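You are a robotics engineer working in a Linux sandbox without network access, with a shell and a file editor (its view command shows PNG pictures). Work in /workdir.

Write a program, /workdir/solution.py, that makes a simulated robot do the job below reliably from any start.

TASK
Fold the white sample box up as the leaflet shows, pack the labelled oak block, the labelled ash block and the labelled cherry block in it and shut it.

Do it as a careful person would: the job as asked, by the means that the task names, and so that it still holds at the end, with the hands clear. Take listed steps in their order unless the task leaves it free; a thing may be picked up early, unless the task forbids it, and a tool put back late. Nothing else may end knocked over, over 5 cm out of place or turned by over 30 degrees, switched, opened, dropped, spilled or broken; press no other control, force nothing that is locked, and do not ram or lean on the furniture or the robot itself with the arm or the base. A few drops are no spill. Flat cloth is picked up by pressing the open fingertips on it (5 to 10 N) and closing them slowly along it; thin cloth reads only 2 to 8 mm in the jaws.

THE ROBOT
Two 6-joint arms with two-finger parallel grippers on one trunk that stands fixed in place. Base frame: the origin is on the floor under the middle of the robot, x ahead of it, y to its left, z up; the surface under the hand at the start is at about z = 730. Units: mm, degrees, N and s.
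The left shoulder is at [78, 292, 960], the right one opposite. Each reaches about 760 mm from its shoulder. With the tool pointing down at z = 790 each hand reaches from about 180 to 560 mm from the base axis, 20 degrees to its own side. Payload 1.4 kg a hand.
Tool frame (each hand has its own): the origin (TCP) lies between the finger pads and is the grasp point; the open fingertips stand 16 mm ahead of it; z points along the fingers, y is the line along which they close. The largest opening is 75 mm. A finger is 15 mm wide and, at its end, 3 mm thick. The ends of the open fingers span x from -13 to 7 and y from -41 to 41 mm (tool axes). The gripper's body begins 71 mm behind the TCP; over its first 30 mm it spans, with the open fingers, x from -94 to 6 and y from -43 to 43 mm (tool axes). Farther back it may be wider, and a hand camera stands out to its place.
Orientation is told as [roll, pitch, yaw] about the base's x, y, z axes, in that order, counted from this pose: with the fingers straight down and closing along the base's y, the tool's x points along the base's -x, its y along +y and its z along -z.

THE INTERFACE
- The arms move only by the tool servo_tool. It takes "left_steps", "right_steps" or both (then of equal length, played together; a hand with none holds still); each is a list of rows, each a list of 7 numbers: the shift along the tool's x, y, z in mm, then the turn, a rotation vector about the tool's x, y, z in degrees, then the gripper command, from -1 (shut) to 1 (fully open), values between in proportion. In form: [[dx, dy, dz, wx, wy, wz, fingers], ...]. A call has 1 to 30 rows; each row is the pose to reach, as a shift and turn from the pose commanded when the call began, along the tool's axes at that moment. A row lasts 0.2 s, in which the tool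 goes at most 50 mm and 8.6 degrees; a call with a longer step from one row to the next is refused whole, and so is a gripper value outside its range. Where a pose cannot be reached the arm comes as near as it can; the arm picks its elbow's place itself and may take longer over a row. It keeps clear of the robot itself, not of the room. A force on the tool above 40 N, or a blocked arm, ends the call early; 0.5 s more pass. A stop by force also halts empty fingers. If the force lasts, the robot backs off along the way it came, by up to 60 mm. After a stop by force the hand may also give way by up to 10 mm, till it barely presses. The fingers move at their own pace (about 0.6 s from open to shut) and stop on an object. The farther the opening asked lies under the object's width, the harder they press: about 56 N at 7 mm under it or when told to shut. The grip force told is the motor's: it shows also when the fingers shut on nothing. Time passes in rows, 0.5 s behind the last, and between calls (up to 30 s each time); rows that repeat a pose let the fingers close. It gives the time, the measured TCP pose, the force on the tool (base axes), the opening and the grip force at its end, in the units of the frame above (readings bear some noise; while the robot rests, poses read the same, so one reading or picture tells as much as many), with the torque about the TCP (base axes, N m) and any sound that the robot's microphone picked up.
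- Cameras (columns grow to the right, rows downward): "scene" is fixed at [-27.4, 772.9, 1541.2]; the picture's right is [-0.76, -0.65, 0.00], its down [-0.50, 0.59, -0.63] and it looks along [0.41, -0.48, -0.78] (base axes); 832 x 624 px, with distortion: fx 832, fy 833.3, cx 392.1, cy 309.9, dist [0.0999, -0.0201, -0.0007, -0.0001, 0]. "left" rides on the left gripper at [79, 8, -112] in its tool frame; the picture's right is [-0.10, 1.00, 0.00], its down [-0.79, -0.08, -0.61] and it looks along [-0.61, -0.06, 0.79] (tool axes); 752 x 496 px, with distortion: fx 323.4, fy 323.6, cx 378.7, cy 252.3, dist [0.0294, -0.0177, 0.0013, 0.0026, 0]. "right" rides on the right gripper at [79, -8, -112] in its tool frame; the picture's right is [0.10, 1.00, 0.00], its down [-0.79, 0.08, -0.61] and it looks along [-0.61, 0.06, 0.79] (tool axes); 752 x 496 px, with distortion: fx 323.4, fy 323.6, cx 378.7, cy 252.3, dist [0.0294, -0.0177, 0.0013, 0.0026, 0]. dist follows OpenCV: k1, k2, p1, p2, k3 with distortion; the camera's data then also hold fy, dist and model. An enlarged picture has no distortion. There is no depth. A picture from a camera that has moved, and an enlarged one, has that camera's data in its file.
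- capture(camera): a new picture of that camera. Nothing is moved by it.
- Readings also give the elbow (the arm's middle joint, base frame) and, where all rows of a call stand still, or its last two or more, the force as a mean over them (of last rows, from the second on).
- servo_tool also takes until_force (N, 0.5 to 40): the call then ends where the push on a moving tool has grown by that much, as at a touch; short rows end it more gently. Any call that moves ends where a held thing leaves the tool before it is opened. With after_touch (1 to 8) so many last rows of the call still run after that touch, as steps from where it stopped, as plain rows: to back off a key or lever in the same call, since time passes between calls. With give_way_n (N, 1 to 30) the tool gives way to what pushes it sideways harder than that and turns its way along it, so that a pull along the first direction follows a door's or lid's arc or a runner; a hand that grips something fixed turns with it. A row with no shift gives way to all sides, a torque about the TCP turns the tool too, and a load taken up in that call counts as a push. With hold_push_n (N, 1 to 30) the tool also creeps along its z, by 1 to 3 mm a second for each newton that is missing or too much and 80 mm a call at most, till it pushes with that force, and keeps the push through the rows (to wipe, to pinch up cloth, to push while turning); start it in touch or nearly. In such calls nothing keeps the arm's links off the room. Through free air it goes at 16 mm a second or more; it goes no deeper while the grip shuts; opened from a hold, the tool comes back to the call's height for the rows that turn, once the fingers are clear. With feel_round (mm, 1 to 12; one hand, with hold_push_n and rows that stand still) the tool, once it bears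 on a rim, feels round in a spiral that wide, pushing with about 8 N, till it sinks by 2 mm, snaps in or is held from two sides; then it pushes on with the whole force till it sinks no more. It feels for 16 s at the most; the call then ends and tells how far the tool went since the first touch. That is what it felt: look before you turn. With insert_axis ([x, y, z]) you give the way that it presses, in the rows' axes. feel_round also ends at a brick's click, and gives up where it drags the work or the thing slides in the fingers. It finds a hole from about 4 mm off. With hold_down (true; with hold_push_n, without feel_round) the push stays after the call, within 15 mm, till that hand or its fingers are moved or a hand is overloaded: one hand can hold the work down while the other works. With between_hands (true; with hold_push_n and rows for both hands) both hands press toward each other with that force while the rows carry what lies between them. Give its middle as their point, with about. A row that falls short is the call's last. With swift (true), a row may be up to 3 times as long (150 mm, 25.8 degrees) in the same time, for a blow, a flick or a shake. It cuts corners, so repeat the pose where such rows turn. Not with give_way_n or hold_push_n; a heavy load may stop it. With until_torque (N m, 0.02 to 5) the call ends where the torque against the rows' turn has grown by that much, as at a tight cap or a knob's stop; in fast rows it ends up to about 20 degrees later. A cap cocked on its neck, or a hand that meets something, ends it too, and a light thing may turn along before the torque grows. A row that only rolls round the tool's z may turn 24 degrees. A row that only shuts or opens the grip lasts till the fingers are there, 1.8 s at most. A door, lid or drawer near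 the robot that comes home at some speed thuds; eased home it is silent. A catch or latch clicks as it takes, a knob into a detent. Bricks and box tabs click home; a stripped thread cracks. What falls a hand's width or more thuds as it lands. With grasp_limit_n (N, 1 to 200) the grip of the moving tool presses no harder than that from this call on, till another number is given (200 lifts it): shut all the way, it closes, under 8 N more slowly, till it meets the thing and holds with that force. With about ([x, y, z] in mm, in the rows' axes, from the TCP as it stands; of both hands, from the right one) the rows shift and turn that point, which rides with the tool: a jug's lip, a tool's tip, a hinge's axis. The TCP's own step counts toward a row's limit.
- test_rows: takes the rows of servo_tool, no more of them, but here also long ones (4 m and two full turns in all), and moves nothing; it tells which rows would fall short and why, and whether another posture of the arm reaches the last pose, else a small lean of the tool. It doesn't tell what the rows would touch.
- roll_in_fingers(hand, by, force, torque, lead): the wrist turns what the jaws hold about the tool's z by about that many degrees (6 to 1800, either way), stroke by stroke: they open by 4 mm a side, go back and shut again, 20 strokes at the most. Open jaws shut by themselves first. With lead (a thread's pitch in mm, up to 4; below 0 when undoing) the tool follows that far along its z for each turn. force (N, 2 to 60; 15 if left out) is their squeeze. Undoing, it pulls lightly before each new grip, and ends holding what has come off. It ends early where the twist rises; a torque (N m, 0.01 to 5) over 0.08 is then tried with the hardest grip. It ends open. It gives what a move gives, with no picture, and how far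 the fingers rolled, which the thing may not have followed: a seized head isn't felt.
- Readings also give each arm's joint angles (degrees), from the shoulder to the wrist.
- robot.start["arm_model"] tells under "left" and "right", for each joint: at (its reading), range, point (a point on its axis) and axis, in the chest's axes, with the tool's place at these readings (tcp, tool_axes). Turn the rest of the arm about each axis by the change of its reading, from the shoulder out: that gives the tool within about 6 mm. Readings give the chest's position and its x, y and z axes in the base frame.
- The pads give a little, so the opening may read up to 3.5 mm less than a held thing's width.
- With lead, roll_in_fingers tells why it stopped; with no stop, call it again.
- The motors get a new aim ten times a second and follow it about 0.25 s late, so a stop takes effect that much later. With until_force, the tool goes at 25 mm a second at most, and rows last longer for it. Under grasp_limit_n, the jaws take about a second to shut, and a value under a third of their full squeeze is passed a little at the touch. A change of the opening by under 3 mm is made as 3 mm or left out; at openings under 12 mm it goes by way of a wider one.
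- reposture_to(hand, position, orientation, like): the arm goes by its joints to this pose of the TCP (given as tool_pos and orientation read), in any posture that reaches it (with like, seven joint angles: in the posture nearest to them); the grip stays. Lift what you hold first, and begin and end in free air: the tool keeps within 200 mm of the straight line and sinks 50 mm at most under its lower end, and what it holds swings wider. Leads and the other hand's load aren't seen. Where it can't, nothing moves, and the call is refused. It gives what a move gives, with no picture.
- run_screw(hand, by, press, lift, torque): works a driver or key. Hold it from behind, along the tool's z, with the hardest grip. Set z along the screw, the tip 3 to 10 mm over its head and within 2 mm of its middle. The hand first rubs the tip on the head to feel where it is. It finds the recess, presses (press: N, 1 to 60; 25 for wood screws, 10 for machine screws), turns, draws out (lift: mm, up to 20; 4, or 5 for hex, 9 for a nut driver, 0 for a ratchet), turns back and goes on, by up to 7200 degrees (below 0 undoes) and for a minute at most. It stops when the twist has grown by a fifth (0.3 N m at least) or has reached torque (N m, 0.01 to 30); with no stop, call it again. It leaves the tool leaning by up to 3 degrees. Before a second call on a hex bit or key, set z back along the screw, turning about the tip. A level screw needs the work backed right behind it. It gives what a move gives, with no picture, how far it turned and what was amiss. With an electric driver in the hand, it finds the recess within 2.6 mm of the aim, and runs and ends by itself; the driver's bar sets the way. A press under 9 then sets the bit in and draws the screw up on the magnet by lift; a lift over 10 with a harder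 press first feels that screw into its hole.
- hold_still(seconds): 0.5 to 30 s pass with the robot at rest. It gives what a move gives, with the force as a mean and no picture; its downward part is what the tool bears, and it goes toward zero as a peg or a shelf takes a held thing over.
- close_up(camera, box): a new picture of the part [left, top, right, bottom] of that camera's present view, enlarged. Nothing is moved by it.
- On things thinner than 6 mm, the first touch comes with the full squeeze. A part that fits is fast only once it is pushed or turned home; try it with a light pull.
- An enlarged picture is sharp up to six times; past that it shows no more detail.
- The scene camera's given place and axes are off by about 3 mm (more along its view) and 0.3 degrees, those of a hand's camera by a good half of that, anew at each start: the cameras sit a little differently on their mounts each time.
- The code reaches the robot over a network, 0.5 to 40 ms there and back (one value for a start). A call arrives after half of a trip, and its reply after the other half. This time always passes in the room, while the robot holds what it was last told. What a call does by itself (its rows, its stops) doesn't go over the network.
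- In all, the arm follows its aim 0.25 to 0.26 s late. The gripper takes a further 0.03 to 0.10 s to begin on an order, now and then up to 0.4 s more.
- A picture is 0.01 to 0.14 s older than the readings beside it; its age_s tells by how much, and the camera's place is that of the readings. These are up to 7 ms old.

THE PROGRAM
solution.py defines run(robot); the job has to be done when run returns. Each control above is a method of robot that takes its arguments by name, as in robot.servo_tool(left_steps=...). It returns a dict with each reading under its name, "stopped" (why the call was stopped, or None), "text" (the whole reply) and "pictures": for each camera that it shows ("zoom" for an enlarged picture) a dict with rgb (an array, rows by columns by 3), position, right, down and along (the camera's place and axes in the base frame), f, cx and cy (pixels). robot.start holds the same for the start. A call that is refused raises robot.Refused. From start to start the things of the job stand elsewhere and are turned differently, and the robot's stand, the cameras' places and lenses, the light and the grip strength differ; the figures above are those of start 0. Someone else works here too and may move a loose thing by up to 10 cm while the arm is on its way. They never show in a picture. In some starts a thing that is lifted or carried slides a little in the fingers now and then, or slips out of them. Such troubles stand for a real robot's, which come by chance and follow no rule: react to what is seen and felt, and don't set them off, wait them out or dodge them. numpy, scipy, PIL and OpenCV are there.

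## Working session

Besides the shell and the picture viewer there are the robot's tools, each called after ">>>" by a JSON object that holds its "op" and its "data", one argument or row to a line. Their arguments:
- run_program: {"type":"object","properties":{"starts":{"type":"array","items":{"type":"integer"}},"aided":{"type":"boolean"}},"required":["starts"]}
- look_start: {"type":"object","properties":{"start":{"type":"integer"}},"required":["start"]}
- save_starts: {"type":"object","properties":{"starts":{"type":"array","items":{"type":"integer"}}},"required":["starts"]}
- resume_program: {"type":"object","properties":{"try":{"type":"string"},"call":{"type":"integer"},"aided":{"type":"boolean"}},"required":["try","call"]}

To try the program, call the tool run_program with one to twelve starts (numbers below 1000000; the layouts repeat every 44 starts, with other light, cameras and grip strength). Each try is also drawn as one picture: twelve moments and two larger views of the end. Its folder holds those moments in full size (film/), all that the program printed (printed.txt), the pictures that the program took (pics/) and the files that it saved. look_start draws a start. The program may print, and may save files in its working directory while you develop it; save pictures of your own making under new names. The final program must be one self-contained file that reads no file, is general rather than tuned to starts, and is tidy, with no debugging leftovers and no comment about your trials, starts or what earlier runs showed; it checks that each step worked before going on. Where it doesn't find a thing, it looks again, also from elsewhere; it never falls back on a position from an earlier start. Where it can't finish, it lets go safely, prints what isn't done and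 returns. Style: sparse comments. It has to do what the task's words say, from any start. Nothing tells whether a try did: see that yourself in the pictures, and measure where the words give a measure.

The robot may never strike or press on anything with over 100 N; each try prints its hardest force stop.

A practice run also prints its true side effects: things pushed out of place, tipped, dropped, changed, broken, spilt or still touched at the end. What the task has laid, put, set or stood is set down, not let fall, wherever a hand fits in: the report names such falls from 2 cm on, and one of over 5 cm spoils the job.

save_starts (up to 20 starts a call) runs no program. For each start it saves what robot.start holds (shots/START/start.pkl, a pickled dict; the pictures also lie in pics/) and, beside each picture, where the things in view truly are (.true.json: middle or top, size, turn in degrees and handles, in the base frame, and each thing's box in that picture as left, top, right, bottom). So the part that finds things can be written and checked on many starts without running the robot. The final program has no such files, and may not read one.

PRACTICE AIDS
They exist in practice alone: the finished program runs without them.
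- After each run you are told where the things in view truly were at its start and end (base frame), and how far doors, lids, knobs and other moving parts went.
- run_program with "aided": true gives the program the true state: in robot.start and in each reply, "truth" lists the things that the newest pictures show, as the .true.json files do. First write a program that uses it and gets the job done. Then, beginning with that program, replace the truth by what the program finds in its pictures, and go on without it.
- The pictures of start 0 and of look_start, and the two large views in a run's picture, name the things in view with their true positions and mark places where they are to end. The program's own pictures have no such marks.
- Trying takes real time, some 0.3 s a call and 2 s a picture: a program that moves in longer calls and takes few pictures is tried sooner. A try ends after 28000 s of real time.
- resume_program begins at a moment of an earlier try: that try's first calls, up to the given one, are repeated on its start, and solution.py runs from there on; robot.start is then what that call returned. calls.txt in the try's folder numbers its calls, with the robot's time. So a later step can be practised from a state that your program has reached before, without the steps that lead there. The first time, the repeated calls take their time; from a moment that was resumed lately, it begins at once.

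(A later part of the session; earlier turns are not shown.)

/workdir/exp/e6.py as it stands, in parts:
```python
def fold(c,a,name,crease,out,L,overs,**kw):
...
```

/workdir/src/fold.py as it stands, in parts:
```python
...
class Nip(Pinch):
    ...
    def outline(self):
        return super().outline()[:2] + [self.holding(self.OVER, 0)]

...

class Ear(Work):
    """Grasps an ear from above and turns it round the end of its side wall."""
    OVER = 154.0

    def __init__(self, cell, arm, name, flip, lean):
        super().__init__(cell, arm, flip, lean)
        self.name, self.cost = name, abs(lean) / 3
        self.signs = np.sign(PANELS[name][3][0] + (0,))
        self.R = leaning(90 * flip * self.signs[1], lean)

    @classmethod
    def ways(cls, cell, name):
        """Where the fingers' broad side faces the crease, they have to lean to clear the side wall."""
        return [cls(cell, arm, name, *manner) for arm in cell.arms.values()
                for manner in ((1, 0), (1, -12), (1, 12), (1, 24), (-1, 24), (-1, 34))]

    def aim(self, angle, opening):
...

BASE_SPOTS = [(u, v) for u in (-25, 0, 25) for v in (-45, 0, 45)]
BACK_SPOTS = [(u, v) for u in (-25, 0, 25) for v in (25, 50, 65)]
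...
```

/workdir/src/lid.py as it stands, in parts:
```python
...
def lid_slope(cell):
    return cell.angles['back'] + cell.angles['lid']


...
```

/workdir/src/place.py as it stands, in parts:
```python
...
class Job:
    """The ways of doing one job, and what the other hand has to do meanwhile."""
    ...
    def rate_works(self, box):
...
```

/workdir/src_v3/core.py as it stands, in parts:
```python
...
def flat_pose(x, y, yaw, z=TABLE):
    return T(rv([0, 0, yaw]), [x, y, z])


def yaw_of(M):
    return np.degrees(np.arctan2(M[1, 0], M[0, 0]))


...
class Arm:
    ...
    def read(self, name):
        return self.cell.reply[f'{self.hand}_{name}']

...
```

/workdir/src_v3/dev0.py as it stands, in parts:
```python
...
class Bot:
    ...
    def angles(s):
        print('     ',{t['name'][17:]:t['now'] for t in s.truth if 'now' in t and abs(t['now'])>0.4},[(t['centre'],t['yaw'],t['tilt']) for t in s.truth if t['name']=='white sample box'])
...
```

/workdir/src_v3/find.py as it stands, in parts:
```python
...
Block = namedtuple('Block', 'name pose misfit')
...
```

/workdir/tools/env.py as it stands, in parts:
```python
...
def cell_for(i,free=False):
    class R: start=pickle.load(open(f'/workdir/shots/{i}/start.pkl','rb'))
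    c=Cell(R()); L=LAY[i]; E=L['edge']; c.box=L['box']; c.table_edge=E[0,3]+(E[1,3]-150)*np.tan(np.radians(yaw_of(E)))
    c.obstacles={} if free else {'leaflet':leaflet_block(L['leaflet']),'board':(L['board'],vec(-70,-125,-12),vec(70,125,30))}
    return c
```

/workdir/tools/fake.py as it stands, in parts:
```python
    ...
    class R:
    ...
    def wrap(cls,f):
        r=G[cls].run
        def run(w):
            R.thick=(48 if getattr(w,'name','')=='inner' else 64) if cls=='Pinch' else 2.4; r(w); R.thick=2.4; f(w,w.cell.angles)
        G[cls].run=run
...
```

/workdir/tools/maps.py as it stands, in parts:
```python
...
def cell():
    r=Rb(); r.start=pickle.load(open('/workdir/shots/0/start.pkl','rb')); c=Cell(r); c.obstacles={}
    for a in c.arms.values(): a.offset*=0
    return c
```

```bash
cd /workdir && cat src/cell.py src/plan.py src/dbg.py tools/fake.py tools/fakes.sh tools/mk.sh tools/brief.py
```

```text
# ---------------------------------------------------------------- looking

class Cell:
    """The robot, and what is known of the things before it."""

    def __init__(self, robot):
        self.robot, self.reply, self.heard = robot, robot.start, ''
        self.box, self.angles, self.locked = flat_pose(400, 170, 0), dict.fromkeys(CREASES, 0.0), set()
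        self.mount_errors = {name: np.zeros(6) for name in MOUNT}
        self.obstacles, self.table_edge = {}, 0.0
        self.chosen, self.failures = None, Counter()
        self.arms = {hand: Arm(self, hand) for hand in ('left', 'right')}

    def other(self, arm):
        return self.arms['left' if arm.hand == 'right' else 'right']

    def card(self, names=PANELS, above=8.0):
        return apply(self.box, card_points(self.angles, names, above))

    def order(self, control, **arguments):
        self.reply = getattr(self.robot, control)(**arguments)
        self.heard += self.reply.get('heard') or ''
        return self.reply

    def wait(self, seconds=0.5):
        self.order('hold_still', seconds=seconds)

    def look(self, name):
        return View(self, name, self.robot.capture(camera=name)['pictures'][name])

    def zoom(self):
        scene = self.robot.start['pictures']['scene']
        local = apply(inv(camera_pose(scene)), self.card(above=-9)[:-1])
        pixels = local[:, :2] / local[:, 2:] * scene['f'] + (scene['cx'], scene['cy'])
        part = np.clip([pixels.min(0) - 45, pixels.max(0) + 45], 0, scene['rgb'].shape[1::-1]).astype(int)
        return View(self, 'scene', self.robot.close_up(camera='scene', box=part.ravel().tolist())['pictures']['zoom'])


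def in_sight(cameras, points):
    """For each place of a hand's camera, the share of the points that the gripper leaves in its picture."""
    local = (points - cameras[:, None, :3, 3]) @ cameras[:, :3, :3]
    x, y = np.moveaxis(local[..., :2] / np.maximum(local[..., 2:], 1), -1, 0)
    return ((np.abs(x) < 1.08) & (y > -0.73) & (y < 0.9 * np.maximum(0, np.abs(x) - 0.35) - 0.2)).mean(1)


def lookouts(arm, middle, distances, slants, count=4000):
    """Places of the arm's camera that have the middle in the upper half of the picture."""
    low, high = (-180, slants[0], -180, -28, distances[0]), (180, slants[1], 180, -20, distances[1])
    draws = np.random.default_rng(len(arm.cell.failures)).uniform(low, high, (count, 5))
    rays = Rotation.from_euler('ZYZ', draws[:, :3] + (0, 180, 0), degrees=True)
    cameras = np.tile(np.eye(4), (count, 1, 1))
    cameras[:, :3, :3] = (rays * Rotation.from_euler('X', draws[:, 3:4], degrees=True)).as_matrix()
    cameras[:, :3, 3] = middle - draws[:, 4:] * rays.apply(UP)
    return cameras


def go_look(cell, arm, points, earlier=(), distances=(270, 400), slants=(15, 50), focus=None):
    """Takes the arm's camera to where it sees these points, in a posture unlike those of earlier views."""
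    focus, other, now = points if focus is None else focus, cell.other(arm), arm.goal() @ arm.mount
    middle = (points.min(0) + points.max(0) + 2 * focus.mean(0)) / 4
    cameras = np.r_[[now], lookouts(arm, middle, distances, slants)]
    q, slack = arm.kin.inverse(cameras @ inv(arm.mount))
    rays = cameras[:, :3, 3] - middle
    distance = np.linalg.norm(rays, axis=1)
    merit = 20 * in_sight(cameras, points) + 20 * in_sight(cameras, focus) - np.abs(q - arm.q).max(1) / 25 - distance / 50
    merit += np.minimum(rays[:, 1] * (1 if arm.hand == 'left' else -1), 60) / 25
    merit[0] += 3 if distances[0] < distance[0] < distances[1] + 30 and rays[0, 2] > distance[0] * cos(slants[1] + 3) else -99
    if len(earlier):
        merit += np.minimum(cdist(q, np.array(earlier)).min(1), 80) / 4
    best = np.argsort(-merit)
    best = best[slack[best] > 6][:300]
    poses = cameras[best] @ inv(arm.mount)
    centres = balls(arm, poses, 75.0)
    margin = np.min([room(cell, arm, poses, 75.0) + 10, apart(centres, cell.card()), centres[:, TIPS, 2].min(1) - TABLE - 55,
                     between(centres, bulk(other)) - 10], 0)
    for i in best[margin > 25][:4]:
        with suppress(Trouble):
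            return travel(cell, arm, cameras[i] @ inv(arm.mount)) if i else None


def check(cell, *worked):
    """Looks at the box with all cameras, and again from elsewhere while they leave doubt."""
    box, angles, views = cell.box, dict(cell.angles), []
    shown = {name for crease in worked for name in family(crease)}
    for again in range(4):
        points = cell.card(above=-9)[:-1:6]
        for arm in cell.arms.values():
            go_look(cell, arm, points, [view.q for view in views if view.arm is arm], focus=cell.card(shown or PANELS, -9)[:-1:3])
        cell.wait()
        views = views[-3:] + [cell.look('left'), cell.look('right'), cell.zoom() if again < 2 else cell.look('scene')]
        doubts = track(cell, views, worked)
        found, share = support(cell, views)
        report(cell, views, worked, doubts)  #D
        if found < 60 or share < 0.6:
            cell.box, cell.angles = box, dict(angles)
        elif again or share > 0.7 and all(doubts[name] < 3 or name == 'inner' for name in worked):
            return
    raise Trouble('the box is not to be seen')


def glance(cell, arm):
    """Just before a hand touches the box: whether it is still there, and just where as seen from this hand."""
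    cell.wait()
    last, views = cell.box, [cell.look(arm.hand), cell.look('scene')]
    locate(cell, views)
    if np.any(np.greater(gap(last, cell.box), (7, 2.5))):
        raise Trouble('the box has moved')
    cell.box = last
    refine(cell, views[:1], (3, 2, 1.5), {name: 2.0 for name in CREASES if cell.angles[name] > 3}, shift=2.0)
    glanced(cell, views, last)  #D


def calibrate(cell):
    """Finds the flat blank, and learns from views of it how the arms' readings and the cameras' places are off."""
    views = [cell.look('scene')]
    cell.box = search(views, lambda eye: box_edges(flat_pose(400, 170, 0), cell.angles, eye), flat_pose(400, 170, 0), 220, 60, 12)[0]
    refine(cell, views, (12, 8, 5, 3, 2), {}, True)
    sights, points = [cell.look(hand) for hand in cell.arms], cell.card(above=-9)[:-1:6]
    for view in sights:
        register(cell, views, view)
    sights = [views[0], *sights]
    frame, score = find_leaflet(sights)
    cell.obstacles['leaflet'] = leaflet_block(T(p=(-25, 0, 0)) @ frame, 240) if score > 20 else leaflet_block(flat_pose(530, 0, 0), 900)
    postures = {arm: [arm.q] for arm in cell.arms.values()}
    for _ in range(7):
        for arm, earlier in postures.items():
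            go_look(cell, arm, points, earlier, (200, 330), (10, 55))
            earlier.append(arm.q)
        cell.wait()
        for hand in cell.arms:
            register(cell, views, cell.look(hand))
    for view in sights:
        view.locate()
    frame, score = find_leaflet(sights)
    if score > 20:
        cell.obstacles['leaflet'] = leaflet_block(frame)
    calibrated(cell, views, frame, score)  #D
    enough = all(sum(view.arm is arm for view in views) >= 4 for arm in postures)
    return sights + views[-6:] if enough and support(cell, [cell.look('scene')])[1] > 0.72 else None


def scout(cell, arm, spot, earlier=(), radius=130):
    """The blocks that this hand's camera sees from above the spot."""
    ring = np.arange(0, 360, 20)
    go_look(cell, arm, spot + radius * np.c_[cos(ring), sin(ring), 0 * ring], earlier, (280, 420), (0, 28 + 6 * len(earlier)))
    cell.wait()
    return blocks_in(cell, cell.look(arm.hand), spot, radius + 110)


def blocks_in(cell, view, spot, span):
    board, *corners = cell.obstacles['board']
    blocks = []
    for block in find_blocks(view, spot, span, TABLE + BOARD[2] + BLOCK[2]):
        ray = apply(block.pose, (LABEL_PLACE, 0, BLOCK[2] / 2)) - view.eye
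        drop = 0 if outside(apply(inv(board), block.pose[:3, 3]), *corners) < 0 else BOARD[2] - CARD / 2
        blocks.append(block._replace(pose=T(p=-drop * ray / ray[2]) @ block.pose))
    spotted(cell, view, blocks)  #D
    return blocks


def find_board(cell, views):
    """The board lies under the row of blocks."""
    arm, earlier = cell.arms['right'], []
    blocks = max((blocks_in(cell, view, vec(450, -180, TABLE), 320) for view in views), key=len)
    for place in [(450, -200), (300, -280), (600, -200), (450, -380), (450, -50), (450, -200)]:
        spot = np.mean([block.pose[:3, 3] for block in blocks], 0) if blocks else vec(*place, TABLE + 30)
        blocks = scout(cell, arm, spot, earlier)
        earlier.append(arm.q)
        if len(blocks) >= 3:
            break
    if not blocks:
        raise Trouble('the blocks are not to be seen')
    middle = np.median([block.pose[:3, 3] for block in blocks], 0)
    yaw = np.median([wrap(yaw_of(inv(blocks[0].pose) @ block.pose), 180) for block in blocks]) + yaw_of(blocks[0].pose)
    return flat_pose(*middle[:2], yaw), -BOARD / 2 * (1, 1, 2), vec(*BOARD[:2] / 2, BOARD[2] + BLOCK[2])


def survey(cell):
    # Till the board is found, it may lie anywhere.
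    cell.obstacles['board'] = flat_pose(0, 0, 0), vec(-2000, -2000, -99), vec(2000, 2000, 35)
    for _ in range(3):
        views = calibrate(cell)
        if views:
            break
        for arm in cell.arms.values():
            arm.offset[:] = 0
            park(cell, arm)
        cell.wait()
    else:
        raise Trouble('the blank is not to be seen')
    cell.obstacles['board'] = find_board(cell, views[:3])
    cell.table_edge = find_table_edge(cell, views)
    note('board', cell.obstacles['board'][0][:2, 3], round(yaw_of(cell.obstacles['board'][0])), 'edge', cell.table_edge)  #D
    check(cell)

# ---------------------------------------------------------------- keeping clear

# Balls in tool axes (x, y, z, radius); a finger's y counts outward from its pad.
FINGER = np.array([(1.5, 1, 10, 6), (-3, 3, -3, 9), (-3, 4, -20, 11), (-22, 4, -14, 9), (-5, 9, -42, 14),
                   (-42, 7, -36, 13), (-30, 12, -56, 15), (-66, 10, -52, 13), (-89, 14, -64, 15), (-44, 12, -74, 15),
                   (-3, 15, -57, 13)])
HOUSING = np.array([(x, y, -75, 22) for x in (-10, -44, -78) for y in (-24, 24)]
                   + [(-44, 0, z, 33) for z in (-112, -145, -175)]
                   + [(5, 0, -122, 13), (32, 0, -122, 12), (58, 0, -122, 12), (87, 0, -123, 19)])
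HAND = np.r_[FINGER, FINGER * vec(1, -1, 1, 1), HOUSING][:, :3]
SPREAD = np.outer(np.repeat([0.5, -0.5, 0], [len(FINGER), len(FINGER), len(HOUSING)]), [0, 1, 0])
RADII = np.r_[FINGER[:, 3], FINGER[:, 3], HOUSING[:, 3], 34, 36, 36, 44, 42, 42, 42, 42, 46, 42, 42]
BERTH = RADII + np.r_[np.zeros(len(HAND) + 3), 0, 8, 16, 26, 36, 45, 45, 45]  # what the other arm has to keep off
TIPS = [0, 1, len(FINGER), len(FINGER) + 1]
PLATFORM = vec(-300, -440, 795), vec(175, 440, 868)


def balls(arm, poses, opening):
    """Centres of the balls that cover the arm, for each pose."""
    own = HAND + np.multiply.outer(opening, SPREAD)
    shoulder, elbow, knuckle, wrist, across = arm.kin.shape(poses)[2]
    links = ([wrist + 74 * across, (2 * wrist + knuckle) / 3 + 66 * across, (2 * wrist + knuckle) / 3 - 10 * across]
             + [knuckle + (elbow - knuckle) * k for k in np.linspace(0, 1, 6)]
             + [elbow + (shoulder - elbow) * k for k in (0.25, 0.5)])
    return np.concatenate([own @ poses[:, :3, :3].transpose(0, 2, 1) + poses[:, None, :3, 3], np.stack(links, 1)], 1)


def outside(points, low, high):
    d = np.maximum(low - points, points - high)
    return np.linalg.norm(np.maximum(d, 0), axis=-1) + np.minimum(d.max(-1), 0)


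def apart(centres, points):
    """For each set of balls, its distance from the points."""
    return (cdist(centres.reshape(-1, 3), points).min(1).reshape(len(centres), -1) - RADII).min(1)


def between(centres, others):
    """For each set of balls, its distance from all sets of the other arm."""
    distances = cdist(centres.reshape(-1, 3), others.reshape(-1, 3)) - np.tile(BERTH, len(others))
    return (distances.min(1).reshape(len(centres), -1) - BERTH).min(1)


def bulk(arm, q=None):
    """The arm's balls in that posture, or as it stands."""
    return balls(arm, arm.kin.pose((arm.q if q is None else q) + arm.offset)[None], arm.opening)


def body_room(arm, centres):
    """How far the balls are from the robot's platform, and the hand from its own shoulder and upper arm."""
    hand, shoulder = centres[:, :len(HAND)], arm.kin.points[0] * (1, 1, 0)
    own = np.concatenate([centres[:, -2:], np.broadcast_to(shoulder + np.outer((890, 960), UP), (len(centres), 2, 3))], 1)
    near = np.linalg.norm(hand[:, :, None] - own[:, None], axis=-1) - RADII[:len(HAND), None] - (42, 42, 58, 70)
    return np.minimum((outside(centres, *PLATFORM) - RADII).min(1), near.min((1, 2)))


def room(cell, arm, poses, opening, ignored=None):
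    """For each pose, how far the arm is from its limits and from the fixed things."""
    centres = balls(arm, poses, opening)
    margins = [2 * arm.kin.inverse(poses)[1], body_room(arm, centres),
               np.delete(centres[..., 2] - RADII - TABLE, TIPS, 1).min(1) * 3]
    # A finger that came down on card beyond the table's edge would tip the box off.
    margins.append(np.maximum(centres[:, TIPS, 0] - cell.table_edge - 15, 3 * (centres[:, TIPS, 2] - TABLE - 40)).min(1))
    for name, (frame, low, high) in cell.obstacles.items():
        if name != ignored:
            margins.append((outside(apply(inv(frame), centres), low, high) - RADII).min(1))
    return np.min(margins, 0)


def loaded(cell, arm, aims):
    """Room for the stacked aims and for the poses commanded to exert their forces, and how far those lead."""
    q = arm.kin.inverse(aims.pose)[0] - arm.offset
    led = arm.kin.pose(q + arm.kin.torques(q, aims.force, aims.at) / STIFFNESS)
    centres = balls(arm, led, aims.opening)
    margin = np.min([room(cell, arm, aims.pose, aims.opening), 4 * arm.kin.inverse(led)[1] + 4, body_room(arm, centres)], 0)
    return margin, centres, np.linalg.norm(led[:, :3, 3] - aims.pose[:, :3, 3], axis=1)


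def backed(pose, distance):
    return pose @ T(p=-UP * distance)


def raised(pose, height):
    return T(p=UP * max(0.0, TABLE + height - apply(pose, TIP)[2])) @ pose


def way_room(cell, arm, stops, others):
    """The least room on a way that goes by the joints from stop to stop."""
    q = np.concatenate([np.linspace(a, b, int(np.abs(b - a).max() / 3) + 2)[1:] for a, b in zip(stops, stops[1:])])
    poses = arm.kin.pose(q + arm.offset)
    centres = balls(arm, poses, arm.opening)
    return min(room(cell, arm, poses, arm.opening).min(), apart(centres, cell.card()).min(),
               centres[:, TIPS, 2].min() - TABLE - 12, between(centres, others).min() - 8)


def posture(arm, pose):
    (q,), (slack,) = arm.kin.inverse(pose[None])
    return q - arm.offset if slack > -1 else None


def route(cell, arm, start, end, others):
    """The shortest way between two postures that is clear, and by how much it has less room than its ends allow."""
    here, there = arm.kin.pose(np.array([start, end]) + arm.offset)
< truncated lines 300-306 >
...e = (way[1] + way[-2] + arm.rest * i / 60) / (2 + i / 60) + dice.normal(0, 8 + i / 6, 6)
        if np.all(np.abs(middle - arm.kin.limits.mean(1)) < np.ptp(arm.kin.limits, axis=1) / 2 - 4):
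            ways.append([start, way[1], middle, way[-2], end])
    enough = min(16.0, way_room(cell, arm, [end, end], others) - 2, way_room(cell, arm, [start, start], others) - 2)
    margins = []
    for i, way in enumerate(ways):
        margins.append(way_room(cell, arm, way, others))
        if max(margins) >= enough - i / 25:
            break
    best = int(np.argmax(margins))
    return ways[best][1:], enough - margins[best] if margins[best] > min(enough - 5, 0) else np.inf


def convoy(cell, *orders):
    """Each order lists the arms that move in turn, with their postures; plays the first order that is clear."""
    options = []
    for order in orders:
        at, legs, lack = {arm: arm.q for arm in cell.arms.values()}, [], 0.0
        for arm, end in order:
            if end is None:
                raise NoWay('a pose is out of reach')
            others = bulk(cell.other(arm), at[cell.other(arm)])
            if between(bulk(arm, end), others)[0] < 0:
                lack = np.inf
            if lack < np.inf and np.abs(end - at[arm]).max() > 0.2:
                stops, short = route(cell, arm, at[arm], end, others)
                at[arm], legs, lack = end, legs + [(arm, stops)], max(lack, short)
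        options.append((lack, legs))
        if lack < 5:
            break
    lack, legs = min(options, key=lambda option: option[0])
    if lack == np.inf:
        raise NoWay('there is no clear way')
    for arm, stops in legs:
        if arm.adrift:
            arm.anchor()
        arm.swing(*stops)


def travel(cell, arm, pose):
    convoy(cell, [(arm, posture(arm, pose))])


def retreat(cell, arm, distance):
    """Draws the hand back and up, as far as the arm can and by the line that has most room."""
    here, others, options = arm.goal(), bulk(cell.other(arm)), []
    for upward in (0.5, 0.0, 1.0):
        way = unit(upward * UP - (1 - upward) * here[:3, 2]) * distance
        poses = np.array([T(p=way * share) @ here for share in np.linspace(0, 1, 9)])
        margin = np.minimum(room(cell, arm, poses, arm.opening), between(balls(arm, poses, arm.opening), others) - 4)
        count = np.argmax(np.r_[margin < min(margin[0], 2) - 1, True])
        options.append((count, poses[count - 1]))
    arm.move(Aim(max(options, key=lambda option: option[0])[1]), step=15)


def park(cell, arm):
    other = cell.other(arm)
    convoy(cell, [(arm, arm.rest)], [(other, other.rest), (arm, arm.rest)])


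def bring(cell, arm, aim, *later):
    """To the aim, with the other arm sent to rest if it is in the way there or at the later aims."""
    arm.opening = aim.opening
    other, aims = cell.other(arm), stacked([aim, *later])
    centres = np.r_[balls(arm, aims.pose, aims.opening), loaded(cell, arm, aims)[1]]
    go, yields = (arm, posture(arm, aim.pose)), (other, other.rest)
    orders = [go], [yields, go], [(arm, arm.rest), yields, go]
    convoy(cell, *orders[int(between(centres, bulk(other)).min() < 30):])


def bring_both(cell, arm, aim, others_aim):
    other = cell.other(arm)
    arm.opening, other.opening = aim.opening, others_aim.opening
    one, two = (arm, posture(arm, aim.pose)), (other, posture(other, others_aim.pose))
    rests = (other, other.rest), (arm, arm.rest)
    convoy(cell, [one, two], [two, one], [rests[0], one, two], [rests[1], two, one], [*rests, two, one], [*rests[::-1], one, two])

# ---------------------------------------------------------------- dev harness
import pickle, os, time, traceback, resource
np.set_printoptions(suppress=True,linewidth=170,precision=1)
TN={'front wall':'front','wall top':'top','inner wall':'inner','back wall':'back','lid':'lid','lid flap':'tuck'}
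for w,t in(('left','-'),('right','+')): TN.update({w+' side':'side'+t,w+' front ear':'front ear'+t,w+' back ear':'back ear'+t,w+' lid wing':'wing'+t})
short=lambda n:n.replace('front ear','fe').replace('back ear','be')
class Spy:
    def __init__(s,robot):
        s.r=robot; s.start=robot.start; s.Refused=robot.Refused; s.log=[]; s.n=0; s.pic=0; s.ang={}; s.said={}; s.box=None; s.blocks={}; s.t=0; s.aided='truth' in robot.start; s.ck={}; s.step=0
    def __getattr__(s,name):
        def call(**kw):
            r=getattr(s.r,name)(**kw); s.n+=1; s.t=r.get('time',s.t); s.pic+=bool(r.get('pictures'))
            if r.get('pictures'):
                for t in r.get('truth') or []:
                    n=t['name'].replace('white sample box ','')
                    if n in TN: s.ang[TN[n]]=t['now']
                    if n=='white sample box': s.box=t
                    if 'block' in n: s.blocks[n[9:-6]]=t
            d={k:v for k,v in r.items() if k not in('pictures','text')}; d['kind']=name+' '+kw.get('camera',''); d['n']=s.n; d['pic']=s.pic
            d['arms']={h:{k:np.copy(v) for k,v in vars(a).items() if k in('offset','bias','opening','sent','q','side','torque','force')} for h,a in s.cell.arms.items()}
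            d['box']=s.cell.box.copy(); d['angles']=dict(s.cell.angles); d['mount']={k:v.copy() for k,v in s.cell.mount_errors.items()}; s.log.append(d)
            if r.get('stopped') or r.get('heard'): note('  !!',(r.get('stopped') or '')[:75],r.get('heard') or '')
            return r
        return call
SPY=None; LOG=open('log.txt','w'); T0=time.time()
def note(*a): print(SPY.n if SPY else 0,*a,file=LOG,flush=True)
def changes():
    new={n:round(v) for n,v in SPY.ang.items() if abs(v-SPY.said.get(n,0))>1.6}; SPY.said.update(new); b=SPY.box
    bb=b and (*map(round,b['centre'][:2]),round(b['yaw']),b['tilt']); old=SPY.said.get(0,(0,0,0,0)); ch=bb and np.abs(np.subtract(bb,old)).max()>1
    if ch: SPY.said[0]=bb
    return ' '.join(f'{short(n)}={v}' for n,v in new.items())+(' box%s'%(bb,) if ch else '')
def peek(c,cam='scene'):
    c.zoom() if cam=='scene' else c.robot.capture(camera=cam); note('   peek p%d'%SPY.pic,changes())
def told(w,tag,pic=False):
    if pic and SPY.aided: w.cell.zoom() if pic=='scene' else w.cell.robot.capture(camera=w.arm.hand)
    note('  ',tag,'g',w.arm.read('opening'),w.arm.read('grasp_force'),*([np.round(w.tip(),1),np.round(w.tip(-1),1)] if hasattr(w,'tip') else []),('p%d '%SPY.pic+changes()) if pic and SPY.aided else '')
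def boxerr(c):
    b=SPY.box
    return np.r_[c.box[:2,3]-b['centre'][:2],yaw_of(c.box)-b['yaw']] if b else np.r_[c.box[:2,3],yaw_of(c.box)]
def report(c,views,worked,doubts):
    f,sh=support(c,views); tb=lambda n:bend_of(SPY.ang,n) if n in SPY.ang and (n!='inner' or 'top' in SPY.ang) else None
    bad=' '.join(f'{short(n)}:{bend_of(c.angles,n):.0f}/{tb(n):.0f}' for n in CREASES if n!='top' and tb(n) is not None and abs(bend_of(c.angles,n)-tb(n))>5)
    note(f'check p{SPY.pic} t{SPY.t:.0f} sup {f:.0f} {sh:.2f} err',boxerr(c),' '.join(f'{short(n)}~{bend_of(c.angles,n):.1f}+-{doubts[n]:.1f}' for n in worked),'|',changes(),'BAD '+bad if bad else '')
def glanced(c,views,last):
    D=inv(last)@c.box; note('  glance p%d'%SPY.pic,np.r_[D[:2,3],yaw_of(D)],'sup %.0f %.2f'%support(c,views[:1]))
def calibrated(c,views,frame,score):
    note('calibrated',[v.name[0] for v in views].count('l'),[v.name[0] for v in views].count('r'),'err',boxerr(c),'leaflet',frame[:2,3],round(score),'slip',np.round(np.std([v.slip for v in views if v.arm],0),2).tolist(),'min share %.2f'%min(support(c,[v])[1] for v in views))
    for h,a in c.arms.items(): note('  ',h,a.offset,c.mount_errors[h])
def spotted(c,view,blocks):
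    def e(b):
        t=min(SPY.blocks.items(),key=lambda t:np.linalg.norm(b.pose[:2,3]-t[1]['centre'][:2]),default=None)
        return (t[0],b.pose[:3,3]-t[1]['centre'],round(wrap(yaw_of(b.pose)-t[1]['yaw']))) if t else (b.pose[:3,3],round(yaw_of(b.pose)))
    note('  blocks p%d'%SPY.pic,*[x for b in blocks for x in (b.name,*e(b),'m%.0f'%b.misfit,';')])
def tell(c,ch):
    w=ch.work; note('DO',type(w).__name__,getattr(w,'name',''),w.arm.hand,[float(x) for x in w.key[2:]],'score',round(ch.score),*[x for h in ch.holds for x in ('hold',apply(h.pose,h.at)[:2],h.pose[:3,2],h.force[2].round())],'at',np.r_[c.box[:2,3],yaw_of(c.box)].round())
def checkpoint(c):
    SPY.ck[SPY.n]=pickle.dumps(dict(cell={k:v for k,v in vars(c).items() if k not in('robot','arms','failures','chosen')},arms={h:{k:v for k,v in vars(a).items() if k not in('cell','kin','brace')} for h,a in c.arms.items()},step=SPY.step,pic=SPY.pic))
    note('-- ck')
def stage(c,steps):
    SPY.step=len(steps); note('==',steps[0][0],'t%.0f'%SPY.t,'cpu%.0f wall%.0f'%(time.process_time(),time.time()-T0)); checkpoint(c)
def begin(robot,steps):
    global SPY
    SPY=Spy(robot)
    if RESUME:
        old=pickle.load(open(f'/workdir/runs/{RESUME[0]}/ck.pkl','rb')); SPY.start=old['start']; SPY.n=RESUME[1]; SPY.ck={k:v for k,v in old['ck'].items() if k<=SPY.n}; st=pickle.loads(old['ck'][SPY.n])
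    c=SPY.cell=Cell(SPY)
    if RESUME:
        vars(c).update(st['cell']); steps=steps[-st['step']:]
        for h,a in c.arms.items(): vars(a).update(st['arms'][h])
    if STOP: steps=steps[:len(steps)-(len(STEPS)-STOP)]
    return c,steps
def finish(c):
    peek(c); note('END t%.0f cpu%.0f wall%.0f mem%d'%(SPY.t,time.process_time(),time.time()-T0,resource.getrusage(0).ru_maxrss/1000))
_run=run
def run(robot):
    try: _run(robot)
    except Exception: note(traceback.format_exc()); print(traceback.format_exc()[-600:])
    finally:
        pickle.dump(SPY.log,open('log.pkl','wb')); pickle.dump(dict(start=SPY.start,ck=SPY.ck),open('ck.pkl','wb'))
RESUME=None; STOP=0
# dry run of solution.py (dev build) with an ideal robot and ideal sight: python3 tools/fake.py layouts...   -> /tmp/fake/N/log.txt
import sys,pickle,numpy as np,time,os
src=open('/workdir/solution.py').read(); LAY=pickle.load(open('/workdir/layouts.pkl','rb'))
def one(i):
    os.makedirs(f'/tmp/fake/{i}',exist_ok=True); os.chdir(f'/tmp/fake/{i}'); G={}; exec(src,G); L=LAY[i]; g=type('g',(),G)
    st=pickle.load(open(f'/workdir/shots/{i}/start.pkl','rb')); blocks=dict(L['blocks'])
    class R:
        Refused=RuntimeError
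        def __init__(s): s.start=st; s.r={k:v for k,v in st.items() if k not in('pictures','arm_model')}; s.r["stopped"]=None; s.r["text"]=""
        def servo_tool(s,**kw):
            for h,a in G['SPY'].cell.arms.items():
                rows=kw.get(h+'_steps')
                if rows:
                    s.r[h+'_joint angles']=list(np.insert(a.q,2,0)); o=(rows[-1][6]+1)*37.5; s.r[h+'_opening']=o if o>1.5 else s.thick; n=len(rows)
            s.r["time"]+=0.5+0.2*n
            return dict(s.r)
        thick=2.4
        def __getattr__(s,n): return lambda **kw: {**s.r,'pictures':{}}
    def survey(c):
        E=L['edge']; c.box=L['box']; c.table_edge=E[0,3]+(E[1,3]-150)*np.tan(np.radians(g.yaw_of(E)))
        c.obstacles={'leaflet':g.leaflet_block(L['leaflet']),'board':(L['board'],g.vec(-70,-125,-12),g.vec(70,125,30))}; g.note('edge',round(c.table_edge),'leaflet',L['leaflet'][:2,3])
    def check(c,*w):
        shown={n for x in w for n in g.family(x)}
        for a in c.arms.values(): g.go_look(c,a,c.card(above=-9)[:-1:6],focus=c.card(shown or g.PANELS,-9)[:-1:3])
    def scout(c,a,spot,earlier=(),radius=130):
        ring=np.arange(0,360,20); g.go_look(c,a,spot+radius*np.c_[g.cos(ring),g.sin(ring),0*ring],earlier,(280,420),(0,28))
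        return [g.Block(n,p,1) for n,p in blocks.items() if np.linalg.norm((p[:3,3]-spot)[:2])<radius+60]
    pb,db=G['pack_block'],G['drag_block']
    def pack_block(c,a,b,way,grasp): R.thick=41; pb(c,a,b,way,grasp); R.thick=2.4; blocks[b.name]=way[-1]
    def drag_block(c,a,b,o):
        db(c,a,b,o); d=g.apply(a.goal(),g.TIP)-b.pose[:3,3]; d[2]=0; blocks[b.name]=g.T(p=d)@b.pose; g.note('dragged',d,a.goal()[:3,2])
    G.update(check=check,glance=lambda c,a:0,peek=lambda *a:0,scout=scout,sight_block=lambda *a:np.eye(4),pack_block=pack_block,drag_block=drag_block); G['STEPS'][0]=('find',survey)
    def wrap(cls,f):
        r=G[cls].run
        def run(w):
            R.thick=(48 if getattr(w,'name','')=='inner' else 64) if cls=='Pinch' else 2.4; r(w); R.thick=2.4; f(w,w.cell.angles)
        G[cls].run=run
    def roll(w,A): A.update(G['LATCHED']); w.cell.heard='click, click'
    wrap('Raise',lambda w,A:A.update(front=20.,top=14.,inner=8.)); wrap('Roll',roll); wrap('Pinch',lambda w,A:A.update({w.name:6. if A[w.name]<3 else 14.})); wrap('Hook',lambda w,A:A.update({w.name:99. if w.name=='tuck' else 82.}))
    wrap('Tilt',lambda w,A:A.update({w.name:82.})); wrap('Nip',lambda w,A:A.update({w.name:60.})); wrap('Ear',lambda w,A:A.update({w.name:80.})); wrap('Lift',lambda w,A:A.update(back=25.,lid=11.)); wrap('Push',lambda w,A:0)
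    print(i,end=' '); G['run'](R()); sys.stdout.flush()
for i in sys.argv[1:]: one(int(i))
#!/bin/bash
# offline dry run of the given layouts on two CPUs
cd /workdir; export OMP_NUM_THREADS=1 OPENBLAS_NUM_THREADS=1; L=("$@"); A=(); B=(); for i in "${!L[@]}"; do (( i % 2 )) && B+=(${L[$i]}) || A+=(${L[$i]}); done
python3 tools/fake.py ${A[@]} > /tmp/fa.txt 2>&1 & python3 tools/fake.py ${B[@]} > /tmp/fb.txt 2>&1; wait
cat /tmp/fa.txt /tmp/fb.txt | sed 's/The box is folded.*/OK/; s/Not done: \([a-z]* [a-z]* [a-z]*\).*(/\1 (/' | sort -n | tr '\n' ';'
#!/bin/bash
# mk.sh ['python lines appended']  : dev build;   mk.sh final : final build (lines ending #D dropped, #F kept)
cd /workdir; F="src/core.py src/model.py src/plan.py src/see.py src/find.py src/cell.py src/place.py src/fold.py src/pack.py src/lid.py src/main.py"
if [ "$1" = final ]; then cat $F | grep -v '#D$' | sed 's/  #F$//' > solution.py
else (cat $F | grep -v '#F$'; cat src/dbg.py; echo "$1") > solution.py; fi
python3 -m py_compile solution.py
# one line per stroke: python3 tools/brief.py run_start [from_call [to_call]]
import sys,re
a=int(sys.argv[2]) if len(sys.argv)>2 else 0; b=int(sys.argv[3]) if len(sys.argv)>3 else 99999
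out=[]
for l in open(f'/workdir/runs/{sys.argv[1]}/log.txt'):
    m=re.match(r'(\d+) +(.*)',l.rstrip())
    if not m: out.append('\n'+l.rstrip()[:120]); continue
    n,t=int(m[1]),m[2]
    if not a<=n<=b or re.match('-- ck|glance|touch|level|searched|blocks|left|right|calib',t): continue
    t=re.sub(r'\s+',' ',t); t=re.sub(r'\.0\b','',t); t=re.sub(r'(\d)\.(?=[ \]])',r'\1',t)
    if t.startswith('DO'): out.append('\n%d '%n+re.sub(r'hold.*at','at',t[3:]).replace(', ',',').replace('left','L').replace('right','R').replace('score ','s').replace('front ear','fe').replace('back ear','be'))
    elif t.startswith('check'): out.append('> '+' '.join(re.findall(r'\S+~-?\d+',t))+(' '+re.search('BAD.*',t)[0] if 'BAD' in t else ''))
    elif re.match('==|carry|slide|pack|END|board',t): out.append('\n%d '%n+t)
    elif t.startswith('peek'): out.append(t[5:])
    elif re.match('!!|TROUBLE',t): out.append(t[:60])
    else: out.append(re.sub(r' box\(.*\)','',re.sub(r'\[.*\] ?| p\d+|g ','',t)).strip()+';')
print(' '.join(out))
```

```bash
cd /workdir && cat tools/env.py tools/maps.py; tools/mk.sh; tail -12 /tmp/fake/0/log.txt; nproc; free -g
```

```text
# offline planning helpers: exec(open('tools/env.py').read()); c=cell_for(layout)
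import pickle,os,sys,time
os.chdir('/tmp'); exec(open('/workdir/solution.py').read()); LOG=sys.stdout; LAY=pickle.load(open('/workdir/layouts.pkl','rb'))
def cell_for(i,free=False):
    class R: start=pickle.load(open(f'/workdir/shots/{i}/start.pkl','rb'))
    c=Cell(R()); L=LAY[i]; E=L['edge']; c.box=L['box']; c.table_edge=E[0,3]+(E[1,3]-150)*np.tan(np.radians(yaw_of(E)))
    c.obstacles={} if free else {'leaflet':leaflet_block(L['leaflet']),'board':(L['board'],vec(-70,-125,-12),vec(70,125,30))}
    return c
for f in('core','model','plan','fold','dbg'): exec(open(f'/workdir/src/{f}.py').read())
import sys,time
class Rb: pass
def cell():
    r=Rb(); r.start=pickle.load(open('/workdir/shots/0/start.pkl','rb')); c=Cell(r); c.obstacles={}
    for a in c.arms.values(): a.offset*=0
    return c
122 == folding the ears in t323 cpu5 wall6
122 -- ck
122 -- ck
122 DO Ear back ear+ left [-1.0, 24.0] score 19 hold [ -60. -165.] [ 0.  0. -1.] -12.0 at [360. 200.  27.]
130    grasp g 2.4 0.1 
132    over g 2.4 0.1 
137 -- ck
137    searched 39 -16 (array([390., 275.]), -9)
137   carry left side+ (0, -1, 0) 27 1.0
142    wall g 2.4 0.1 
148    searched 51 -13 False
150 END t389 cpu12 wall18 mem328
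2
               total        used        free      shared  buff/cache   available
Mem:               3           0           3           0           0           3
Swap:              0           0           0
```

```bash
cd /workdir && for s in 0 4; do python3 tools/brief.py 076_start$s | grep -i "^[0-9]* Ear" | cut -c1-200; done; for s in 1 2 12 17; do python3 tools/brief.py 076_start$s | grep -i "^[0-9]* Ear" | cut -c1-200; done
```

```text
280 Ear be+ L [-1,0] s25 at [361 198 28] grasp 2.3 34.1; over 2.9 37.7 side+=87 be+=134; > be+~75 side+~82 
323 Ear fe+ L [1,-12] s21 at [351 253 0] grasp 2.3 34.5; over 3.1 34 front=2 fe+=122 back=-2; > fe+~70 side+~80 
347 Ear be- L [1,0] s26 at [384 254 -12] grasp 2.2 34.9; over 2.3 34.8 inner=2 front=-4 side-=88 be-=145; > be-~81 side-~83 
392 Ear fe- L [-1,24] s18 at [430 250 -0] grasp 2.3 34.4; over 2.3 35 fe-=142 side-=89; > fe-~81 side-~84 
322 Ear be+ L [-1,0] s24 at [378 247 36] grasp 2.2 35; over 3.7 37.7 be+=125; > be+~71 side+~79 
365 Ear fe+ L [1,-12] s20 at [380 251 -0] grasp 2.2 35.3; over 3.4 34.9 front=2 top=2 fe+=127; > fe+~72 side+~77 
391 Ear be- L [1,0] s25 at [390 250 -4] grasp 2.2 34.7; over 2.2 35.2 side-=90 be-=144 front=-2; > be-~81 side-~83 
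436 Ear fe- L [-1,24] s14 at [418 274 9] grasp 2.2 34.4; over 2.2 34.9 side-=89 fe-=143; > fe-~79 side-~84 
285 Ear be+ L [-1,0] s26 at [367 70 10] grasp 2.3 31; over 3.6 32.1 side+=85 be+=127; > be+~72 side+~79 
309 Ear fe+ R [1,12] s19 at [361 70 12] grasp 2.3 30.7; over 2.3 30.8 fe+=144 side+=90; > fe+~81 side+~82 BAD side+:83/90 
354 Ear be- L [1,-12] s20 at [350 76 0] grasp 2.4 31; over 2.4 31.3 side-=90 be-=145; > be-~80 side-~83 
400 Ear fe- R [-1,-12] s22 at [335 75 19] grasp 2.2 50.2; over 2.3 30 fe-=144 side-=89; > fe-~80 side-~82 BAD inner:6/0 
430 Ear be+ L [-1,0] s26 at [364 47 21] grasp 2.3 36.2; over 2.8 40 side+=88 be+=134; > be+~76 side+~81 
454 Ear fe+ R [1,24] s10 at [360 44 23] grasp 2.3 36.4; over 2.3 35.8 side+=90 fe+=144; > fe+~80 side+~82 BAD fe+:81/144 
498 Ear be- L [1,-12] s22 at [358 49 0] grasp 2.3 36.4; over 2.3 36.3 side-=90 be-=144; > be-~81 side-~83 
542 Ear fe- R [-1,0] s26 at [361 52 19] grasp 2.3 34.2; over 2.3 34.1 side-=88 fe-=144; > fe-~81 side-~82 
308 Ear be+ L [-1,0] s18 at [403 114 -38] grasp 2.1 37.7; over 3.1 34.1 be+=125; > be+~70 side+~78 BAD inner:5/0 
353 Ear fe+ R [1,0] s19 at [385 105 -18] grasp 2.4 34.3; over 3.8 34.4 fe+=121 side+=83; > fe+~69 side+~78 
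377 Ear be- L [1,0] s27 at [378 109 -23] grasp 2.4 33.4; over 2.4 33.4 side-=89 be-=144; > be-~79 side-~83 
421 Ear fe- L [-1,24] s18 at [454 102 -18] grasp 2.1 34.6; over 2.1 34.5 fe-=144 side-=89 side+=84; > fe-~82 side-~84 
479 Ear be+ L [-1,0] s27 at [407 172 23] grasp 2.2 34.6; over 3.1 35 side+=86 be+=131; > be+~74 side+~81 
525 Ear fe+ R [1,24] s12 at [391 51 9] grasp 2.2 33.9; over 2.2 32.6 side+=88 fe+=145; > fe+~81 side+~83 
575 Ear be- L [1,0] s16 at [446 75 -7] grasp 2.2 34.6; over 2.2 34.7 side-=89 be-=144; > be-~80 side-~82 
621 Ear fe- R [-1,0] s19 at [421 120 18] grasp 0 30.4; over 0 31.2 side-=78; > fe-~-1 side-~79 
647 Ear fe- R [-1,0] s12 at [421 119 18] grasp 0 33.4; over 0 32.8; > fe-~-1 side-~77 
673 Ear fe- R [-1,0] s7 at [421 119 18] grasp 0 33.5; over 0 33.6; > fe-~-1 side-~77 
719 Ear fe- R [-1,12] s16 at [420 125 36] grasp 0 31.7; over 0 32; > fe-~-0 side-~77 
745 Ear fe- R [-1,12] s10 at [420 125 36] grasp 0 13.8; over 0 13.5; > fe-~-1 side-~77 
771 Ear fe- R [-1,24] s6 at [420 126 36] grasp 0 32.6; over 0 32.6; > fe-~-0 side-~77 
816 Ear fe- L [-1,24] s11 at [444 176 10] grasp 2.2 34.9; over 2.5 34.9 side-=89 fe-=141 front=-2; > fe-~80 side-~83 
```

```bash
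cd /workdir && python3 - <<'E'
import re
s=open('src/fold.py').read()
s=s.replace('''    """Grasps an ear from above and turns it round the end of its side wall."""
    OVER = 154.0

    def __init__(self, cell, arm, name, flip, lean):
        super().__init__(cell, arm, flip, lean)
        self.name, self.cost = name, abs(lean) / 3
''','''    """Grasps an ear from above and turns it round the end of its side wall."""

    def __init__(self, cell, arm, name, flip, lean, over):
        super().__init__(cell, arm, flip, lean, over)
        self.name, self.over, self.cost = name, over, abs(lean) / 3 + (154 - over) / 3
''')
s=s.replace('''        """Where the fingers' broad side faces the crease, they have to lean to clear the side wall."""
        return [cls(cell, arm, name, *manner) for arm in cell.arms.values()
                for manner in ((1, 0), (1, -12), (1, 12), (1, 24), (-1, 24), (-1, 34))]
''','''        """Where the fingers' broad side faces the crease, they have to lean to clear the side wall, or stop half way."""
        manners = [(1, lean, 154) for lean in (0, -12, 12, 24)] + [(-1, lean, 154) for lean in (24, 34)]
        manners += [(flip, lean, 112) for flip in (1, -1) for lean in (0, -12) if cell.angles[name] < 40]
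        return [cls(cell, arm, name, *manner) for arm in cell.arms.values() for manner in manners]
''')
a=s.index('class Ear(Work)'); b=s.index('BASE_SPOTS =')
s=s[:a]+s[a:b].replace('self.OVER','self.over')+s[b:]
open('src/fold.py','w').write(s)
s=open('tools/fake.py').read()
s=s.replace("wrap('Ear',lambda w,A:A.update({w.name:80.}))","wrap('Ear',lambda w,A:A.update({w.name:.62*(w.over-12)}))").replace("wrap('Push',lambda w,A:0)","wrap('Push',lambda w,A:A.update(G['lid_angles'](181)))")
s=s.replace("return [g.Block(n,p,1) for n,p in blocks.items() if","return [g.Block(n,p,1) for n,p in blocks.items() if g.lid_slope(c)<170 and")
s=s.replace("R.thick=(48 if getattr(w,'name','')=='inner' else 64) if cls=='Pinch' else 2.4; r(w); R.thick=2.4;","R.thick=(48 if getattr(w,'name','')=='inner' else 64) if cls=='Pinch' else 8 if cls=='Roll' else 2.4; r(w); R.thick=2.4;")
open('tools/fake.py','w').write(s)
E
tools/mk.sh; tools/fakes.sh 0 1 2 4; for i in 0 4; do grep -E "DO Ear|carry|searched" /tmp/fake/$i/log.txt | head -24|cut -c1-150; done
```

```text
0 folding the ears (the arms have no room at the box).;1 OK;2 OK;4 folding the ears (the arms have no room at the box).;49    searched 29 22 (array([375., 250.]), 18)
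49   carry left side+ (0, -1, 0) 28 1.0
98    searched 44 18 (array([360., 200.]), 27)
98   carry left side+ (0, -1, 0) 28 1.0
122 DO Ear back ear+ left [-1.0, 24.0, 154.0] score 19 hold [ -60. -165.] [ 0.  0. -1.] -12.0 at [360. 200.  27.]
137    searched 78 10 (array([360., 275.]), -9)
137   carry left side+ (0, -1, 0) 28 1.0
148 DO Ear front ear+ left [-1.0, -12.0, 112.0] score 10 hold [ -60. -165.] [ 0.   0.7 -0.7] -12.0 at [360. 275.  -9.]
163    searched 98 -5 (array([360., 200.]), 18)
163   carry left side+ (0, -1, 0) 28 1.0
174    searched 114 -2 False
99 DO Ear back ear+ left [-1.0, 24.0, 154.0] score 20 hold [ -60. -165.] [ 0.  0. -1.] -12.0 at [402. 246.  16.]
114    searched 102 10 (array([360., 275.]), -9)
114   carry left side+ (0, -1, 0) 28 1.0
125 DO Ear front ear+ left [-1.0, -12.0, 112.0] score 10 hold [ -60. -165.] [ 0.   0.7 -0.7] -12.0 at [360. 275.  -9.]
140    searched 161 -5 (array([345., 200.]), 36)
140   carry left side+ (0, -1, 0) 28 1.0
151    searched 174 -2 False
```

```bash
cd /workdir && cat > /tmp/t1.py <<'E'
exec(open('/workdir/tools/env.py').read())
c=cell_for(0,True); c.table_edge=170
c.angles.update({'side+':82.,'side-':82.,'back ear+':85.})
for start in (0,62):
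  c.angles['front ear+']=start
  for arm in c.arms.values():
    for m in [(1,0,154),(1,-12,154),(1,24,154),(-1,12,154),(-1,18,154),(-1,24,154),(-1,12,144),(-1,0,130),(-1,-12,125)]:
        w=Ear(c,arm,'front ear+',*m); J=Job(c,[w],['front ear+','side+'])
        res=[(J.rate_works(flat_pose(x,y,a))[0][0]+w.cost,x,y,a) for x in range(330,520,30) for y in range(0,300,50) for a in range(-36,37,18)]
        res.sort(reverse=True); good=np.array([r for r in res if r[0]>10])
        print(start,arm.hand,m,len(good),np.round(res[0]),good[:,1:].min(0) if len(good) else '',good[:,1:].max(0) if len(good) else '')
for i in (0,4): c=cell_for(i); print(i,c.obstacles['board'][0][:2,3],yaw_of(c.obstacles['board'][0]),c.table_edge,c.obstacles['leaflet'][0][:2,3])
E
python3 /tmp/t1.py
```

```text
0 left (1, 0, 154) 0 [-122.  360.  200.   18.]  
0 left (1, -12, 154) 0 [-110.  360.  200.   18.]  
0 left (1, 24, 154) 0 [-152.  510.  150.   18.]  
0 left (-1, 12, 154) 36 [ 28. 390. 250. -36.] [330.  50. -36.] [510. 250.   0.]
0 left (-1, 18, 154) 28 [ 28. 420. 250. -36.] [330. 100. -36.] [510. 250.   0.]
0 left (-1, 24, 154) 25 [ 28. 450. 250. -36.] [330. 100. -36.] [510. 250. -18.]
0 left (-1, 12, 144) 36 [ 28. 390. 250. -36.] [330.  50. -36.] [510. 250.   0.]
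0 left (-1, 0, 130) 46 [ 28. 360. 250. -36.] [330.  50. -36.] [480. 250.   0.]
0 left (-1, -12, 125) 30 [ 28. 330. 250. -36.] [330. 100. -36.] [450. 250.   0.]
0 right (1, 0, 154) 0 [-124.  330.    0.  -36.]  
0 right (1, -12, 154) 0 [-107.  330.    0.  -36.]  
0 right (1, 24, 154) 0 [-159.  330.    0.   18.]  
0 right (-1, 12, 154) 18 [ 28. 330.   0.  18.] [330.   0. -18.] [450. 100.  36.]
0 right (-1, 18, 154) 16 [ 28. 330.   0.  18.] [330.   0. -18.] [450. 100.  36.]
0 right (-1, 24, 154) 12 [ 28. 330.   0.  18.] [330.   0.   0.] [420.  50.  36.]
0 right (-1, 12, 144) 26 [ 28. 360.   0.   0.] [330.   0. -18.] [450. 100.  36.]
0 right (-1, 0, 130) 41 [ 28. 330.   0. -18.] [330.   0. -36.] [480. 150.  36.]
0 right (-1, -12, 125) 23 [ 28. 330.   0. -18.] [330.   0. -36.] [450. 100.  18.]
62 left (1, 0, 154) 0 [-122.  360.  200.   18.]  
62 left (1, -12, 154) 0 [-110.  360.  200.   18.]  
62 left (1, 24, 154) 0 [-152.  510.  150.   18.]  
62 left (-1, 12, 154) 114 [ 28. 390. 250. -36.] [330.   0. -36.] [510. 250.  36.]
62 left (-1, 18, 154) 116 [ 28. 390. 250. -36.] [330.   0. -36.] [510. 250.  36.]
62 left (-1, 24, 154) 125 [ 28. 420. 250. -36.] [330.   0. -36.] [510. 250.  36.]
62 left (-1, 12, 144) 114 [ 28. 390. 250. -36.] [330.   0. -36.] [510. 250.  36.]
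62 left (-1, 0, 130) 86 [ 28. 330. 250. -18.] [330.   0. -36.] [480. 250.  36.]
62 left (-1, -12, 125) 48 [ 28. 330. 250. -36.] [330. 100. -36.] [420. 250.  36.]
62 right (1, 0, 154) 0 [  5. 330. 150. -36.]  
62 right (1, -12, 154) 0 [  6. 330. 100. -36.]  
62 right (1, 24, 154) 0 [-17. 330. 200. -36.]  
62 right (-1, 12, 154) 21 [ 28. 330.   0.  18.] [330.   0. -18.] [450. 100.  36.]
62 right (-1, 18, 154) 20 [ 28. 330.   0.  18.] [330.   0. -18.] [450. 100.  36.]
62 right (-1, 24, 154) 18 [ 28. 330.   0.  36.] [330.   0.   0.] [420.  50.  36.]
62 right (-1, 12, 144) 31 [ 28. 330.   0.  18.] [330.   0. -18.] [450. 100.  36.]
62 right (-1, 0, 130) 40 [ 28. 330.   0. -18.] [330.   0. -36.] [480. 150.  36.]
62 right (-1, -12, 125) 20 [ 28. 360.   0. -36.] [330.   0. -36.] [450. 150.   0.]
0 [ 441. -117.] 71.0 170.0 [563. 282.]
4 [ 449. -115.] -114.00000000000001 170.0 [579. 382.]
```

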